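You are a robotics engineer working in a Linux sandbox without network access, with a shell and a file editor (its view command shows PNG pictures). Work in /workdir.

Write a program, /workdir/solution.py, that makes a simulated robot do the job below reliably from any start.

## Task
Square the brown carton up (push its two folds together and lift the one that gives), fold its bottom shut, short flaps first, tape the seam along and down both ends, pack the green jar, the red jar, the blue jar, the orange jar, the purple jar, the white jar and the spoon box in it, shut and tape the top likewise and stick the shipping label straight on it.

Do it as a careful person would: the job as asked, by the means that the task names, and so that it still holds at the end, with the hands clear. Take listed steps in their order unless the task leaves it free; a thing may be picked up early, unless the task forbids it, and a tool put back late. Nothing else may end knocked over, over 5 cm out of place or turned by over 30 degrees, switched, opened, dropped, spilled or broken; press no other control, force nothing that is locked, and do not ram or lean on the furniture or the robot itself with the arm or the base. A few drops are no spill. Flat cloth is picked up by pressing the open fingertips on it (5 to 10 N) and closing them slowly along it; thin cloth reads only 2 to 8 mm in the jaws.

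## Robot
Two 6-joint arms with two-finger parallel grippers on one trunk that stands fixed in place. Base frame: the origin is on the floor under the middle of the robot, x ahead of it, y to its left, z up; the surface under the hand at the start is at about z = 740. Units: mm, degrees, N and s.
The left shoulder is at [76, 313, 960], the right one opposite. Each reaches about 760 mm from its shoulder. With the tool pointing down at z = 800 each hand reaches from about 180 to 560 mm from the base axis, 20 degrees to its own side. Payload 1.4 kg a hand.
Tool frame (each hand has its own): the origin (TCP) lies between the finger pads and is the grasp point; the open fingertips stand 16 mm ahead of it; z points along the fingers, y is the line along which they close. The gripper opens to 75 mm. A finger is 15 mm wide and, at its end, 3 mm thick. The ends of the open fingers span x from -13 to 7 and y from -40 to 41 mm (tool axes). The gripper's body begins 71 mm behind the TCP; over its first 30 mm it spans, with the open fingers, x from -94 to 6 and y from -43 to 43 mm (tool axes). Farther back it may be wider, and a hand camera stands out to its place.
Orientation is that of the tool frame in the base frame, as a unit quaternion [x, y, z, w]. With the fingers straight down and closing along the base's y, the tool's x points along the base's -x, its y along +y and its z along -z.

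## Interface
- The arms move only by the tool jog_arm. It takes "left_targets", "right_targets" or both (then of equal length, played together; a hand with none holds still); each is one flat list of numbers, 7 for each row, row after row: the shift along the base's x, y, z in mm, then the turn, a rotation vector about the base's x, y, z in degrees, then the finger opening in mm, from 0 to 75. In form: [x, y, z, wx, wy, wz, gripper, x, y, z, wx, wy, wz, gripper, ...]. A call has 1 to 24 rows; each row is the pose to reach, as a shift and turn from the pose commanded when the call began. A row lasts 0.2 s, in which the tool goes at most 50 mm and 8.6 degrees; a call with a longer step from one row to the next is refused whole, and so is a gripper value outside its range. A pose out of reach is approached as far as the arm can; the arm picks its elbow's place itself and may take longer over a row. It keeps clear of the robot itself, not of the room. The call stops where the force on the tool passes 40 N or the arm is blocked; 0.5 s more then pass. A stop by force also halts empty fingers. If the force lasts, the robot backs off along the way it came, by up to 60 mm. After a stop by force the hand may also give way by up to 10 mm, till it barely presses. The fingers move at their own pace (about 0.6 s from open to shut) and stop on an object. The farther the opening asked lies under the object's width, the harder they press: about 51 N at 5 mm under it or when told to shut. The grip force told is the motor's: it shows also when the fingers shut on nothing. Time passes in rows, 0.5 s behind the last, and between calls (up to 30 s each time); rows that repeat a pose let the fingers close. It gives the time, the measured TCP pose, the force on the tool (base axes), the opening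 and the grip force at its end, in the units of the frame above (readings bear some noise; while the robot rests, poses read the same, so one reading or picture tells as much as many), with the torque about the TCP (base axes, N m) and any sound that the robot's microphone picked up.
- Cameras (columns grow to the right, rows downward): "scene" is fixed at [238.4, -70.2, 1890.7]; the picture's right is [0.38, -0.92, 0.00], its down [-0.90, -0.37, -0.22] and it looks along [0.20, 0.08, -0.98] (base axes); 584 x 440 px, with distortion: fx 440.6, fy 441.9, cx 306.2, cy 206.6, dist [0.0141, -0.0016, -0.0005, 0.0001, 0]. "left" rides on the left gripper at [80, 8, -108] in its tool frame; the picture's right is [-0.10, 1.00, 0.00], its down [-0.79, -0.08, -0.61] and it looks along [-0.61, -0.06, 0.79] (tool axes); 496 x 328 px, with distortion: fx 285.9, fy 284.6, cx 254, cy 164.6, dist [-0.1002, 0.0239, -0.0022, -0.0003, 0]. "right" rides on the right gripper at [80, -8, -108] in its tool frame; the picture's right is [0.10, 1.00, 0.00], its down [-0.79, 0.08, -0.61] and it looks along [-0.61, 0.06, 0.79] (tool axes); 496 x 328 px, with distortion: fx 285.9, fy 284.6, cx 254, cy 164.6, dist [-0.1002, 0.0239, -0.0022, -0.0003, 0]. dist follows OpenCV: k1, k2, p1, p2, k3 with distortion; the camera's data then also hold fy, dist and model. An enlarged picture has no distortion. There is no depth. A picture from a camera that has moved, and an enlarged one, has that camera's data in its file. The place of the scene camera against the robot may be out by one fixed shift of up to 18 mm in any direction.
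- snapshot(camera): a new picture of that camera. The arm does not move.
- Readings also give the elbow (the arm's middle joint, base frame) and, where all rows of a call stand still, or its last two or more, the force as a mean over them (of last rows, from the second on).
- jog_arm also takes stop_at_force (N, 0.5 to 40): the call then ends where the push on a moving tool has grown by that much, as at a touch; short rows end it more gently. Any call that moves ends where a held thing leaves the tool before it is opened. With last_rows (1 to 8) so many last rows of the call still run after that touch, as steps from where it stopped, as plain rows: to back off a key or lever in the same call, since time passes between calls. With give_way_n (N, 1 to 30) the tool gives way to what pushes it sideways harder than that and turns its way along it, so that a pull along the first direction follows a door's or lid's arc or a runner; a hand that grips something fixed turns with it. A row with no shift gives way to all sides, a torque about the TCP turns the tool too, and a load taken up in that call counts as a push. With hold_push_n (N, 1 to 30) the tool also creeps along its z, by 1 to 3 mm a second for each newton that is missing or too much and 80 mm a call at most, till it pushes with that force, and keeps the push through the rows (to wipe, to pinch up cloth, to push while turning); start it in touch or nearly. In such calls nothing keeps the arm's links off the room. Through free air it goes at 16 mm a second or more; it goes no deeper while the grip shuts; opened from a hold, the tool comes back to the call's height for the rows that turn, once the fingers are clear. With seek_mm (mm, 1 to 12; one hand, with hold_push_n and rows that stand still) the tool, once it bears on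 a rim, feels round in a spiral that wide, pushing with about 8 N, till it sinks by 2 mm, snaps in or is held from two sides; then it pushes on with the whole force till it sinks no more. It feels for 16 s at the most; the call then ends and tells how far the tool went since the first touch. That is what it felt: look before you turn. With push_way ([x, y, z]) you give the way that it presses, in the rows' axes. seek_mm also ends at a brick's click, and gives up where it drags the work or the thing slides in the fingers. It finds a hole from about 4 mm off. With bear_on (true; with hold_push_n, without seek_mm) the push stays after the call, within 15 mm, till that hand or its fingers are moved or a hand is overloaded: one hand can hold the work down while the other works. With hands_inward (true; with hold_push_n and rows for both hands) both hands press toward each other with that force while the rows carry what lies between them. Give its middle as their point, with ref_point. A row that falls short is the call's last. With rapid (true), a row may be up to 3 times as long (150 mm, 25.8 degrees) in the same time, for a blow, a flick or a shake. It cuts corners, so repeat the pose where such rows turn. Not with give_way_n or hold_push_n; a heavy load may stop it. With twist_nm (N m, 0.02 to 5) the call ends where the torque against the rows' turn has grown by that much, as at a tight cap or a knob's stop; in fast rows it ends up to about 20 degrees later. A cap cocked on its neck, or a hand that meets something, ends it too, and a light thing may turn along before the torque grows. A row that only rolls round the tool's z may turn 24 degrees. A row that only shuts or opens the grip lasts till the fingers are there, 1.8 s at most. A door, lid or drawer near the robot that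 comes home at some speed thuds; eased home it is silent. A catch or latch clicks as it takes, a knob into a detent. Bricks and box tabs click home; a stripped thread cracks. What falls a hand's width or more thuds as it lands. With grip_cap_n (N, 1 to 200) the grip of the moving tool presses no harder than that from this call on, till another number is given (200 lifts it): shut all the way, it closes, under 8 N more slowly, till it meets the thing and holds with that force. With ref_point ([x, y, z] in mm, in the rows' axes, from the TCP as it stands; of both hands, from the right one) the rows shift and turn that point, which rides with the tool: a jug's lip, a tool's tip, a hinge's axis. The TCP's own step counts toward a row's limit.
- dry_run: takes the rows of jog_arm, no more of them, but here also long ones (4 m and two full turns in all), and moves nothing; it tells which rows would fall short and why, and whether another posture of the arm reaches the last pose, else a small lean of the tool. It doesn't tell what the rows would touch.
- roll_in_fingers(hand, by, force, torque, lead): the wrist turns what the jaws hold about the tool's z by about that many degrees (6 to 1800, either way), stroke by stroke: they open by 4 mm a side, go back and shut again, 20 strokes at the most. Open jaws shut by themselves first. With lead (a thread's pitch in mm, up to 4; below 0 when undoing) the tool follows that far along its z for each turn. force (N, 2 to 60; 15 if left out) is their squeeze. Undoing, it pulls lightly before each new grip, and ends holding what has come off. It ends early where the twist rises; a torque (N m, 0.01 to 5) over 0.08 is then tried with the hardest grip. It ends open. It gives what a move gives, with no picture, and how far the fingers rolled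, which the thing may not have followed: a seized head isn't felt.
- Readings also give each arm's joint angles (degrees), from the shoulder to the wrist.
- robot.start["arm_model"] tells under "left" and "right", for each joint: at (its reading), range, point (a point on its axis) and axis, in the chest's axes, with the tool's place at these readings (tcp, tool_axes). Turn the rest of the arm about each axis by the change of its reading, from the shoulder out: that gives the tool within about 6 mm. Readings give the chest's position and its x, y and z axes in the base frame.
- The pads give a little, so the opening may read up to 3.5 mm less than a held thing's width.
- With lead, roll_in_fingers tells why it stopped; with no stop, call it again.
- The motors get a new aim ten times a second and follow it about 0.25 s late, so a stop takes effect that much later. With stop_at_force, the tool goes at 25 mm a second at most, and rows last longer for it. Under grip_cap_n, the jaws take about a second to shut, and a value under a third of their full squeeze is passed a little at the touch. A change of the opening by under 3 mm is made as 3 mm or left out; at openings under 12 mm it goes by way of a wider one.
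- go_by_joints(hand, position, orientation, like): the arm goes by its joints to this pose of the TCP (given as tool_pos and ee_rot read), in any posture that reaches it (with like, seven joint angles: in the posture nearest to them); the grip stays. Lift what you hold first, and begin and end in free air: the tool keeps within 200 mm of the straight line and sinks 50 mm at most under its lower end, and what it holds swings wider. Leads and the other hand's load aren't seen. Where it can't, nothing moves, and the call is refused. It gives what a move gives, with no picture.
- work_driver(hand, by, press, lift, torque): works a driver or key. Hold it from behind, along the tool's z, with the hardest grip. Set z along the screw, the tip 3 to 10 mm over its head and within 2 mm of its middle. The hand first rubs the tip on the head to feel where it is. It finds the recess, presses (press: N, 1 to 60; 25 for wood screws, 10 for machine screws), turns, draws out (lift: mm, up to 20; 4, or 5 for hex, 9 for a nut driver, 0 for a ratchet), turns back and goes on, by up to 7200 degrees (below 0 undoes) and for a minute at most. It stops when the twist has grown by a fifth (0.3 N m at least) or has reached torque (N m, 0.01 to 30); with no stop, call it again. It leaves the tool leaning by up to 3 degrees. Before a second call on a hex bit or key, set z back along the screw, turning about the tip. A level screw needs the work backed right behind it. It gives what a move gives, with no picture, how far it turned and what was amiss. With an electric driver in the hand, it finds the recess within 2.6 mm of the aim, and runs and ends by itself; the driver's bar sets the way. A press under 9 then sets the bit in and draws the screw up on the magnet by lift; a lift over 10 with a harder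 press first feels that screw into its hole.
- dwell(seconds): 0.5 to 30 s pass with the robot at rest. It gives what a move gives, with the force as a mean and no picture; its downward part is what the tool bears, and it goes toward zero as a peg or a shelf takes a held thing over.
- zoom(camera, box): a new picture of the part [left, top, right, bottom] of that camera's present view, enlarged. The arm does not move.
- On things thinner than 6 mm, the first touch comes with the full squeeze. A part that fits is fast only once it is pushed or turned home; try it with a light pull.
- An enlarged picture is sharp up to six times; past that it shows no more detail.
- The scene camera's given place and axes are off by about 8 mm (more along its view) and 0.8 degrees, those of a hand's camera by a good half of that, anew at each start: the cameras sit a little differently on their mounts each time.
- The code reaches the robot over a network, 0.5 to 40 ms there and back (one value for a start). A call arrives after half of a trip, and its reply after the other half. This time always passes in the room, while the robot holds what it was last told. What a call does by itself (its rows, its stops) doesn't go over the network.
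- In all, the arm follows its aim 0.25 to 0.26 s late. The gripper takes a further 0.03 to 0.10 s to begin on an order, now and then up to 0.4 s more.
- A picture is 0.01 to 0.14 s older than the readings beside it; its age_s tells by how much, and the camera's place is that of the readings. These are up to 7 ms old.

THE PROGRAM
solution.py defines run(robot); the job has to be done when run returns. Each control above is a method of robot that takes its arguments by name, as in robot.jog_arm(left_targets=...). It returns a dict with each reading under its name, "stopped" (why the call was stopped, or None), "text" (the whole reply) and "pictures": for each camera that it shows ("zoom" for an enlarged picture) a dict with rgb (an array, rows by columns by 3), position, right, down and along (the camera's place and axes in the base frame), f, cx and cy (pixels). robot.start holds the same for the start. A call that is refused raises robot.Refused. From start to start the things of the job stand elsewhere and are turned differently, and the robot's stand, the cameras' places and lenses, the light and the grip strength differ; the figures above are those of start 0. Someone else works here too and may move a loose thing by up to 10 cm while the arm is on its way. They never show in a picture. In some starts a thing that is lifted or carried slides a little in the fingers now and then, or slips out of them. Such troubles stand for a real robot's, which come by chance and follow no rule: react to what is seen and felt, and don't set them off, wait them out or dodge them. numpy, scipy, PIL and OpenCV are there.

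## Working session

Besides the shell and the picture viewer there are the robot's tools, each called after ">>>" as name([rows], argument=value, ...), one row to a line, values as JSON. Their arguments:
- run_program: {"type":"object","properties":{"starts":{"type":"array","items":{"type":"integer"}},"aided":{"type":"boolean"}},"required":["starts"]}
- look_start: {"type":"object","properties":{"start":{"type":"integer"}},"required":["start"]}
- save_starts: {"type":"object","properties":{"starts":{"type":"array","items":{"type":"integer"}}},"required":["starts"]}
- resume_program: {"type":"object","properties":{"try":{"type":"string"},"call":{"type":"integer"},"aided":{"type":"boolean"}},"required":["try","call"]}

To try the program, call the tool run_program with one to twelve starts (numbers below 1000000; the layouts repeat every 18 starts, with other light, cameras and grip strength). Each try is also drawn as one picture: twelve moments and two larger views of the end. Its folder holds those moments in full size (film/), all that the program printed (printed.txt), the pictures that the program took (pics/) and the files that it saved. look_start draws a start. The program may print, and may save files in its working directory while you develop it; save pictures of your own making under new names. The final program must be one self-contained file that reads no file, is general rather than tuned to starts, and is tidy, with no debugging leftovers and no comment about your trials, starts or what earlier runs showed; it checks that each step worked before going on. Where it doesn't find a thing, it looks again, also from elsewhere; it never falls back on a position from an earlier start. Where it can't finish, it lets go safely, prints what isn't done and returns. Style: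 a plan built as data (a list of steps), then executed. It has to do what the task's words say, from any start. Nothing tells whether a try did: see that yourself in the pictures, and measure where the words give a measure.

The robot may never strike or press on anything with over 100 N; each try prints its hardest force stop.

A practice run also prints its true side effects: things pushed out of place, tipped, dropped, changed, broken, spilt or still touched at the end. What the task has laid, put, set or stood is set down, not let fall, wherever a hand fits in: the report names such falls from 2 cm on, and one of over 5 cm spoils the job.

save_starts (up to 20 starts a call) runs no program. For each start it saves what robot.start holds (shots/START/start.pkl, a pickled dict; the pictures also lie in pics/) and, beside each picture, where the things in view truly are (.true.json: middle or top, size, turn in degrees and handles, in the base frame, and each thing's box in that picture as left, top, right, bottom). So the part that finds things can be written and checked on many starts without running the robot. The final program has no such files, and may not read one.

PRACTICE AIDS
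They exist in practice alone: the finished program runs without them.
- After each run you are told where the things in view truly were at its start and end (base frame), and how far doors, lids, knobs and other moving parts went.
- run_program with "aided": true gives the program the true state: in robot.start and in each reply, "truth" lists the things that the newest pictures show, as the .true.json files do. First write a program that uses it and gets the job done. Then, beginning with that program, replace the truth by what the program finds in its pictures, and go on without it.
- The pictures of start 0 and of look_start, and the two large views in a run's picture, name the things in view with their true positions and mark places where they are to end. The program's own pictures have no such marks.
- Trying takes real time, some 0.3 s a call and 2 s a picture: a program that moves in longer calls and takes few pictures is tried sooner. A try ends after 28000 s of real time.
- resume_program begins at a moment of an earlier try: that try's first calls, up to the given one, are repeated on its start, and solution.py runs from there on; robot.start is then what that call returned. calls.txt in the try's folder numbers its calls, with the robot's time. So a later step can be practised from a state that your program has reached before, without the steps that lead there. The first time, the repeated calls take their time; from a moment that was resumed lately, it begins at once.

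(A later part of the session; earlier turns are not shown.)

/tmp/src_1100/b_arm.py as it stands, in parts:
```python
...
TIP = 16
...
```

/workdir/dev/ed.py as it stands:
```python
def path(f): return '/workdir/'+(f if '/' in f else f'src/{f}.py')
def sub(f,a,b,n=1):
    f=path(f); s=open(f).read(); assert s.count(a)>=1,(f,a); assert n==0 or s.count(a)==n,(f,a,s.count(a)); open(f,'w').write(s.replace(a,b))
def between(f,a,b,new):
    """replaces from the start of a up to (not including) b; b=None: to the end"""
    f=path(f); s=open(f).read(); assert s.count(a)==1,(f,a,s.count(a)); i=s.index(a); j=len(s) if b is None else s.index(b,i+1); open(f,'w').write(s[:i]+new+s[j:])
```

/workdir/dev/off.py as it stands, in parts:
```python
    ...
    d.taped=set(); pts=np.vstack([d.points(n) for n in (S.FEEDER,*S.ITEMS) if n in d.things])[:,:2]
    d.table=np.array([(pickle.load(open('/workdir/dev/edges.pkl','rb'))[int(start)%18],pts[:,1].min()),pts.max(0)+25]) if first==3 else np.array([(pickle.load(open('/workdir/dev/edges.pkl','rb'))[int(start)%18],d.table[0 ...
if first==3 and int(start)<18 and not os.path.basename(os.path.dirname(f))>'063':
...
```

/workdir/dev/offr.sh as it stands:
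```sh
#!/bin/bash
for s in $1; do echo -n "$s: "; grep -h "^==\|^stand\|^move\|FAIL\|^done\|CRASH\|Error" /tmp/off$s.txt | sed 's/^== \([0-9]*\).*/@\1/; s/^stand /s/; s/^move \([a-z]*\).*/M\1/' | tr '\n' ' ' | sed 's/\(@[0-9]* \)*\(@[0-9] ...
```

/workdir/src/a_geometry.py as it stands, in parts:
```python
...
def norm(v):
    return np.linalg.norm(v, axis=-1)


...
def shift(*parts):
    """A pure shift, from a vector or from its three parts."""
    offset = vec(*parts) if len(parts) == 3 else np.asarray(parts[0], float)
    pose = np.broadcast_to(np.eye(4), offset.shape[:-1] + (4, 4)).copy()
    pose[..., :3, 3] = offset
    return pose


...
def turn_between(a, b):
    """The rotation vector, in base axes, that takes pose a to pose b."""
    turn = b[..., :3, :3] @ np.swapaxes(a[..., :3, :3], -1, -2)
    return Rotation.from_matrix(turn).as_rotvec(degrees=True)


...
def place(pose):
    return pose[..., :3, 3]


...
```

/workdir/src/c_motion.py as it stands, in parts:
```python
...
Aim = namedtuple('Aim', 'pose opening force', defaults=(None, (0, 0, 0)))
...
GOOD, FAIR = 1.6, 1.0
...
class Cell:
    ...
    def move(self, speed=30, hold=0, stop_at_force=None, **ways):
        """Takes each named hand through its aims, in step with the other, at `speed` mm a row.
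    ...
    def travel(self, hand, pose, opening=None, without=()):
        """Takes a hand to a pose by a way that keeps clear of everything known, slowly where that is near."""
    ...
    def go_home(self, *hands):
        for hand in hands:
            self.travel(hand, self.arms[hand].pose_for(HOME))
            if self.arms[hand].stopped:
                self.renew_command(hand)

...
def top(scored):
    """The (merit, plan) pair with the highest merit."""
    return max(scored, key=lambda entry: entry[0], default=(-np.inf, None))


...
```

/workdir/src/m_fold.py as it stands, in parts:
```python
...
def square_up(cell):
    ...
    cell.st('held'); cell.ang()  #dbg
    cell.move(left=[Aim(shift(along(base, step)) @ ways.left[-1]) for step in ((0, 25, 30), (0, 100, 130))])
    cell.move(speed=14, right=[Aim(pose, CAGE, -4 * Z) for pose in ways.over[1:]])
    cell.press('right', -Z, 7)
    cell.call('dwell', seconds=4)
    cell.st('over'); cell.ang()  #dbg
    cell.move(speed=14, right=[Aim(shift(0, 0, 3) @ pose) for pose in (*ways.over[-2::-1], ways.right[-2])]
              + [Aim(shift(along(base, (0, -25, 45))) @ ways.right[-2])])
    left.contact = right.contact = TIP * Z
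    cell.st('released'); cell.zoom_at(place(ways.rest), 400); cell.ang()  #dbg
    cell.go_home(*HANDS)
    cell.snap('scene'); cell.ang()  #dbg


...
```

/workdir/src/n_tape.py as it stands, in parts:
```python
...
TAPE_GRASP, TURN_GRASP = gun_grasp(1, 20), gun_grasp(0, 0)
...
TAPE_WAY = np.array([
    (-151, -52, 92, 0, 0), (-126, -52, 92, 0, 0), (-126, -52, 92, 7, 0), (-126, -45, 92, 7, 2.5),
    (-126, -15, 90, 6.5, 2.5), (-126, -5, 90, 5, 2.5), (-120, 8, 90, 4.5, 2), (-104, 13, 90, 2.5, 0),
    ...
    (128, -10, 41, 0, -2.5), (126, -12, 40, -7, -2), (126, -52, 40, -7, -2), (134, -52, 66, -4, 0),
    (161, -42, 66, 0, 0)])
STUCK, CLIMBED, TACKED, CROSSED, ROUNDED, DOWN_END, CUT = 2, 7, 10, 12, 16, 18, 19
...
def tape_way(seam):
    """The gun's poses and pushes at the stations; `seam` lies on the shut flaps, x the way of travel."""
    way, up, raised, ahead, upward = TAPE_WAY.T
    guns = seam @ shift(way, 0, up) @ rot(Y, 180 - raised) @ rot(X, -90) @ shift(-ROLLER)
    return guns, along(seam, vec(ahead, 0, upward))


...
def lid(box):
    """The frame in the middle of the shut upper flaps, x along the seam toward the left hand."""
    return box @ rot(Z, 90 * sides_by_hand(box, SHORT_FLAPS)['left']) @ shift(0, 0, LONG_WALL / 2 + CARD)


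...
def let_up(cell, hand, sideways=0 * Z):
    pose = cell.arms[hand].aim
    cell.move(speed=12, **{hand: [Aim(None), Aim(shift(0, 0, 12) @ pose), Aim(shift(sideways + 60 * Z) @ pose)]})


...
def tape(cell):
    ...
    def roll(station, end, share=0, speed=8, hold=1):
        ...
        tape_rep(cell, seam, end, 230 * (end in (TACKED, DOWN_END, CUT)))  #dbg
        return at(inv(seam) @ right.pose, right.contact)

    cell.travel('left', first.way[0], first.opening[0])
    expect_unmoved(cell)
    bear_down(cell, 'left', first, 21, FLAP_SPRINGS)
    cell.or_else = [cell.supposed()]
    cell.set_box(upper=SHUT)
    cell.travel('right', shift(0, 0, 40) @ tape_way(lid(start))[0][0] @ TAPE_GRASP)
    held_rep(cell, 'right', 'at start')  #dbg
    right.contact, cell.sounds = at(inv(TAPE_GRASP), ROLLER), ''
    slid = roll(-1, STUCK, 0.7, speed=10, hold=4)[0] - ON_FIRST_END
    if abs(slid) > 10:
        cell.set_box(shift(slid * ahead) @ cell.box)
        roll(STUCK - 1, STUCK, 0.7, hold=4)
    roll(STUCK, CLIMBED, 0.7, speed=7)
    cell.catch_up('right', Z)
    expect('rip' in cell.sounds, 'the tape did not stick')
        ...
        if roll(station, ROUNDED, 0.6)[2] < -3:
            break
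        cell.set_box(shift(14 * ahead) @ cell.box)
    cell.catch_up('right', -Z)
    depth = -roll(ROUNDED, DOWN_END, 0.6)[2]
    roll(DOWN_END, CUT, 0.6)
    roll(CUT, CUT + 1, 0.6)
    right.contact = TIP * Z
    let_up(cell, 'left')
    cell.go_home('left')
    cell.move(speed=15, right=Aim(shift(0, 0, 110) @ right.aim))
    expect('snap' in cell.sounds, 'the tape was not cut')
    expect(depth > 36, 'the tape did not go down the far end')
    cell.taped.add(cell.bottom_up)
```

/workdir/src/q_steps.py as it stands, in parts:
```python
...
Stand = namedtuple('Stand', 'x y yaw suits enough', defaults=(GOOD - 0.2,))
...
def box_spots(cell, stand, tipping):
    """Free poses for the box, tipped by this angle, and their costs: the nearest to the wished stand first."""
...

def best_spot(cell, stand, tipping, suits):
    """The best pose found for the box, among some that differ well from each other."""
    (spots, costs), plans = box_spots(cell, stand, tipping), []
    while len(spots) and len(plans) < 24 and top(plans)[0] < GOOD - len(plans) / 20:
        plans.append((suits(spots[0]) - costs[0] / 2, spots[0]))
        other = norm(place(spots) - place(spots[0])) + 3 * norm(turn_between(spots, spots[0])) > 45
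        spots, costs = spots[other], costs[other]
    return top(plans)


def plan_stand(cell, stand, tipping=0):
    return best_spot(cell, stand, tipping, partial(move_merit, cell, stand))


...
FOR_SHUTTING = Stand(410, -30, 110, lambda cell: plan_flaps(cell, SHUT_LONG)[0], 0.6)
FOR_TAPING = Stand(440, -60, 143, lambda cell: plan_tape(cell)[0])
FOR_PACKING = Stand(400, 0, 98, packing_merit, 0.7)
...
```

```bash
cd /workdir; cat > /tmp/e.py <<'E'
import sys; sys.path.insert(0,'/workdir/dev')
from ed import *
sub('n_tape',"    (-151, -52, 92, 0, 0), (-126, -52, 92, 0, 0),","    (-151, -40, 92, 0, 0), (-126, -52, 92, 0, 0),")
sub('n_tape',"    (161, -42, 66, 0, 0)])","    (161, -42, 66, 0, 0), (165, 20, 66, 0, 0)])")
sub('n_tape',"    cell.travel('right', shift(0, 0, 40) @ tape_way(lid(start))[0][0] @ TAPE_GRASP)\n","    cell.travel('right', tape_way(lid(start))[0][0] @ TAPE_GRASP)\n")
sub('n_tape',"""    right.contact = TIP * Z
    let_up(cell, 'left')
    cell.go_home('left')
    cell.move(speed=15, right=Aim(shift(0, 0, 110) @ right.aim))
""","""    let_up(cell, 'left')
    cell.go_home('left')
    roll(CUT + 1, CUT + 2, speed=15)
    right.contact = TIP * Z
""")
E
python3 /tmp/e.py; dev/b.sh dev/x18.py; tail -12 /tmp/off14.txt; cat src/m_fold.py | sed -n '/^# Carry/,/^# ---.*\n/p' | head -5; grep -n "^def \|^[A-Z_, ]* = " src/m_fold.py
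```

```text
== 4 stand it bottom up [call 248 t=358 real 1 cpu 2 mem 117]
stand -inf 1.21
carry [440 0 860] [90] {'left': 0, 'right': 2} [np.float64(1.69), np.float64(1.02)]
== 5 fold the bottom shut [call 257 t=381 real 12 cpu 12 mem 140]
flaps [np.float64(1.97), np.float64(1.97)]
flaps [np.float64(1.99), np.float64(1.79)]
== 6 tape the bottom [call 271 t=427 real 19 cpu 19 mem 140]
stand -inf -inf
tape the bottom: there is no room for the hands
   at expect:33 < best:710 < by_way_of:2584 < stand_box:2615 < tape_seam:2709 < attempt:2803 [271]
FAILED 6 tape the bottom ['there is no room for the hands']
memory 140 cpu 27
6:SQUEEZE = ((2, 0, 0, 0), (2, 19, 0, 0), (8, 19, 0, 0), (16, 17, 0, 0), (30, 13, 0, 0), (40, 9, 0, 4),
9:CAGE = 34
10:PRESS_SPOTS = (-100, -85, -70, -57, -33, -17, 0, 17, 33, 57, 70, 85, 100)
13:def inset(x):
18:def cage_point(angle, lean):
27:CAGE_CONTACT = vec(-3, -CAGE / 2, TIP)
30:def plan_square(cell):
64:def square_up(cell):
117:def carry_way(cell, goal):
140:def hug_options(cell, hand, side, boxes, pinches):
150:def plan_carry(cell, goal):
171:def carry(cell, goal):
192:def flap_ways(box, side, angles, offset=0, face=1, opening=0, radius=48, stances=None):
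213:def flap_options(cell, hand, poses, opening, cost, moving, own):
220:def sides_by_hand(box, sides):
227:OVERFOLD_SHORT = Fold(SHORT_FLAPS, (15, 30, 50, 70, 90, 110, 130, 145, 160), 88, 1, 62, 46)
228:SHUT_LONG = Fold(LONG_FLAPS, (8, 16, 25, 38, 52, 64, 77, 90), 49, 1, 0, 62)
229:SPREAD_SHORT = Fold(SHORT_FLAPS, (-15, -35, -55, -75, -95), -50, -1, 0, 55)
230:RAISE_SHORT = Fold(SHORT_FLAPS, (-35, -15, 5, 22, 40), 4, 1, 0, 55)
231:TUCK_SHORT = Fold(SHORT_FLAPS, (15, 40, 65, 85, 96), 90, 1, 0, 55)
234:def fold_angles(cell, fold):
240:def folded(cell, fold):
245:def plan_flaps(cell, fold):
262:def flap_aims(cell, side, poses, angles):
274:def push_flaps(cell, fold):
301:BRIDGING, BRIDGE_SPAN = ((110, 3, 30), (160, 3, 30), (162, -6, 42)), 118
302:TRAPPED = 6
305:def plan_tuck(cell):
336:def tuck_flaps(cell):
```

```bash
cd /workdir; cat > /tmp/e.py <<'E'
import sys; sys.path.insert(0,'/workdir/dev')
from ed import *
between('q_steps',"def best_spot(","def plan_stand(",'''def best_spot(cell, stand, tipping, suits):
    """The best pose found for the box; the search turns away from the poses that it has tried."""
    (spots, costs), plans = box_spots(cell, stand, tipping), []
    order = costs.copy()
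    while len(plans) < min(len(spots), 36) and top(plans)[0] < GOOD - len(plans) / 20:
        number = np.argmin(order)
        plans.append((suits(spots[number]) - costs[number] / 2, spots[number]))
        apart = norm(place(spots - spots[number])) + 3 * norm(turn_between(spots, spots[number]))
        order += np.where(apart < 1, np.inf, 0.4 * np.exp(-(apart / 45) ** 2))
    return top(plans)


''')
sub('q_steps',"FOR_TAPING = Stand(440, -60, 143,","FOR_TAPING = Stand(430, -70, 146,")
E
python3 /tmp/e.py; dev/b.sh dev/x18.py; time dev/offs.sh "14 10 11 13" 6; dev/offr.sh "14 10 11 13"; sed -n '110,190p' src/m_fold.py
```

```text
14: @6 s-inf s1.64 s1.26 @7 s1.41 s1.04 @9 Mgreen @11 Mblue @12 Morange @14 Mwhite @15 Mspoon @17 s1.27 s1.45 1.45 @18 s-inf s1.7 s1.61 @20 done [] 
 140 cpu 100
10: @6 s-inf @7 s-inf s1.9 s2.03 s1.57 @15 Mspoon @17 s1.32 s1.62 1.62 @18 s-inf s1.92 s1.56 @19 s1.35 1.56 @20 done [] 
 139 cpu 79
11: @6 s1.26 @7 s-inf s1.56 s1.93 s1.52 @13 Mpurple @15 Mspoon @17 s1.27 s1.54 1.54 @18 s-inf s1.83 s1.78 @20 done [] 
 139 cpu 76
13: @6 s-inf s2.1 s1.42 @7 s-inf s1.74 s1.7 s1.32 @15 Mspoon @17 s1.39 1.39 @18 s-inf s1.74 s1.59 @19 s1.25 s1.6 1.6 @20 done [] 
 141 cpu 89
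              + [Aim(shift(along(base, (0, -25, 45))) @ ways.right[-2])])
    left.contact = right.contact = TIP * Z
    cell.st('released'); cell.zoom_at(place(ways.rest), 400); cell.ang()  #dbg
    cell.go_home(*HANDS)
    cell.snap('scene'); cell.ang()  #dbg


def carry_way(cell, goal):
    """The poses of a carried box, and of the frame in which the hands pinch it.

    They pinch it where it will hang the right way up. A box that is tipped over is set on its edge
    and pivots the last part between the fingertips. A packed one is too heavy for them and slides.
    """
    start, above, below = cell.box, extent(cell.upper), extent(cell.lower)
    outline = box_outline(above, below)
    tipping = wrap(atan2(*goal[2, 1:3]) - atan2(*start[2, 1:3]))
    up = goal[2, :3]
    rim = 5 if cell.packed else 27 if (cell.upper if up[2] > 0 else cell.lower)[0] > 20 else 34
    pinch = shift(up * vec(0, 45, rim) + abs(up[1]) * (above - below) / 7 * Z)
    balance = atan2((goal @ pinch)[2, 3] - TABLE, (start @ pinch)[2, 3] - TABLE)
    pivots = tipping / 90 * (68 - balance) * np.linspace(1, 0, 4)
    landing = goal @ rot(X, -pivots)
    edge = outline[carried(landing[0], outline)[:, 2].argmin(), :3]
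    landing = shift(at(goal, edge) - at(landing, edge)) @ landing
    flight = blend(start, landing[0], np.linspace(0, 1, 5))
    flight = shift(0, 0, TABLE + (0 if cell.packed else 18) - carried(flight, outline)[..., 2].min(-1)) @ flight
    boxes = np.array([start, *flight, *landing])
    return boxes, boxes @ pinch @ rot(X, np.r_[np.zeros(6), pivots - pivots[0]])


def hug_options(cell, hand, side, boxes, pinches):
    """Ways for the edge of a hand's shut fingertips to press on this wall all along a carry."""
    c = choices(spin=range(0, 360, 10), tilt=(-56, -46, -32, 32, 46, 56))
    grasp = (shift((SHORT if side in LONG_FLAPS else LONG) / 2 + CARD, 0, 0) @ rot(Y, -90) @ rot(Z, c.spin)
             @ rot(X, c.tilt) @ shift(-1, -3 * np.sign(c.tilt), -TIP))
    walls, off = pinches @ rot(Z, 90 * side), shift(18, 0, 0)
    return cell.options(hand, np.array([walls[0] @ off, *walls, walls[-1] @ off]) @ grasp, 0, without=['carton'],
                        touched=box_solids(np.array([boxes[0], *boxes, boxes[-1]]), cell.upper, cell.lower))


def plan_carry(cell, goal):
    """The merit of a carry, and the box's way with each hand's wall and grip.

    The hands take the end walls or, if the box stays upright, the long ones; a sliding box also off the middle.
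    """
    boxes, pinches = carry_way(cell, goal)
    swept = carried(boxes, box_outline(extent(cell.upper), extent(cell.lower)))
    room, plans = gap(swept, cell.solids('table', 'carton')), []
    if (room[2:] < min(8, room[0] - 2)).any():
        return -np.inf, None
    upright = min(cell.box[2, 2], goal[2, 2]) > 0.5
    for offset, pair in itertools.product((0, -45, 45)[:3 if cell.packed else 1], (SHORT_FLAPS, LONG_FLAPS)[:1 + upright]):
        sides, spots = sides_by_hand(boxes[3], pair), pinches @ shift(along(rot(Z, 90 * pair[0]), offset * Y))
        right = hug_options(cell, 'right', sides['right'], boxes, spots)
        score, grips = cell.pair(right and hug_options(cell, 'left', sides['left'], boxes, spots), right)
        plans.append((score - max(0, 1 - room[2:].min() / 25) - abs(offset) / 200, (boxes, sides, grips)))
        if score > GOOD:
            break
    return top(plans)


def carry(cell, goal):
    """Takes the box between the fingertips of both hands to another pose on the table."""
    way, sides, grips = best(plan_carry(cell, goal))
    print('carry', I(place(goal)), I(heading(goal)), sides, [grips[h].merit.round(2) for h in HANDS])  #dbg
    for hand in HANDS:
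        cell.travel(hand, grips[hand].way[0], 0)
    expect_unmoved(cell)
    squeeze, cell.or_else = 9 if cell.packed else 7, [cell.supposed(box=goal)]
    aims = {hand: [Aim(pose, 0, -squeeze * along(box @ rot(Z, 90 * sides[hand]), X))
                   for pose, box in zip(grips[hand].way[1:], way)] for hand in HANDS}
    cell.move(speed=12, **{hand: [Aim(aims[hand][0].pose), aims[hand][0]] for hand in HANDS})
    for part in (slice(1, 3), slice(3, 6), slice(6, None)):
        cell.move(speed=18, hold=1, **{hand: aims[hand][part] for hand in HANDS})
        cell.st('carried'); cell.snap('scene'); cell.ang()  #dbg
    cell.move(speed=15, **{hand: [Aim(pose) for pose in grips[hand].way[-2:]] for hand in HANDS})
    untipped = cell.supposed(box=shift(place(goal - cell.box) * (X + Y)) @ cell.box)
    cell.set_box(goal)
    cell.or_else = [untipped]
    cell.go_home(*HANDS)

real	3m10.715s
user	5m38.487s
sys	0m5.573s
```

```bash
cd /workdir; cat dev/x18.py; df -h /workdir | tail -1; du -sh runs; free -m
```

```text
def run(robot): go(Dev(robot))
/dev/vda        252G  4.7G   77G   6% /
2.4G	runs
               total        used        free      shared  buff/cache   available
Mem:            3984         326        3273          13         618        3658
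Swap:              0           0           0
```

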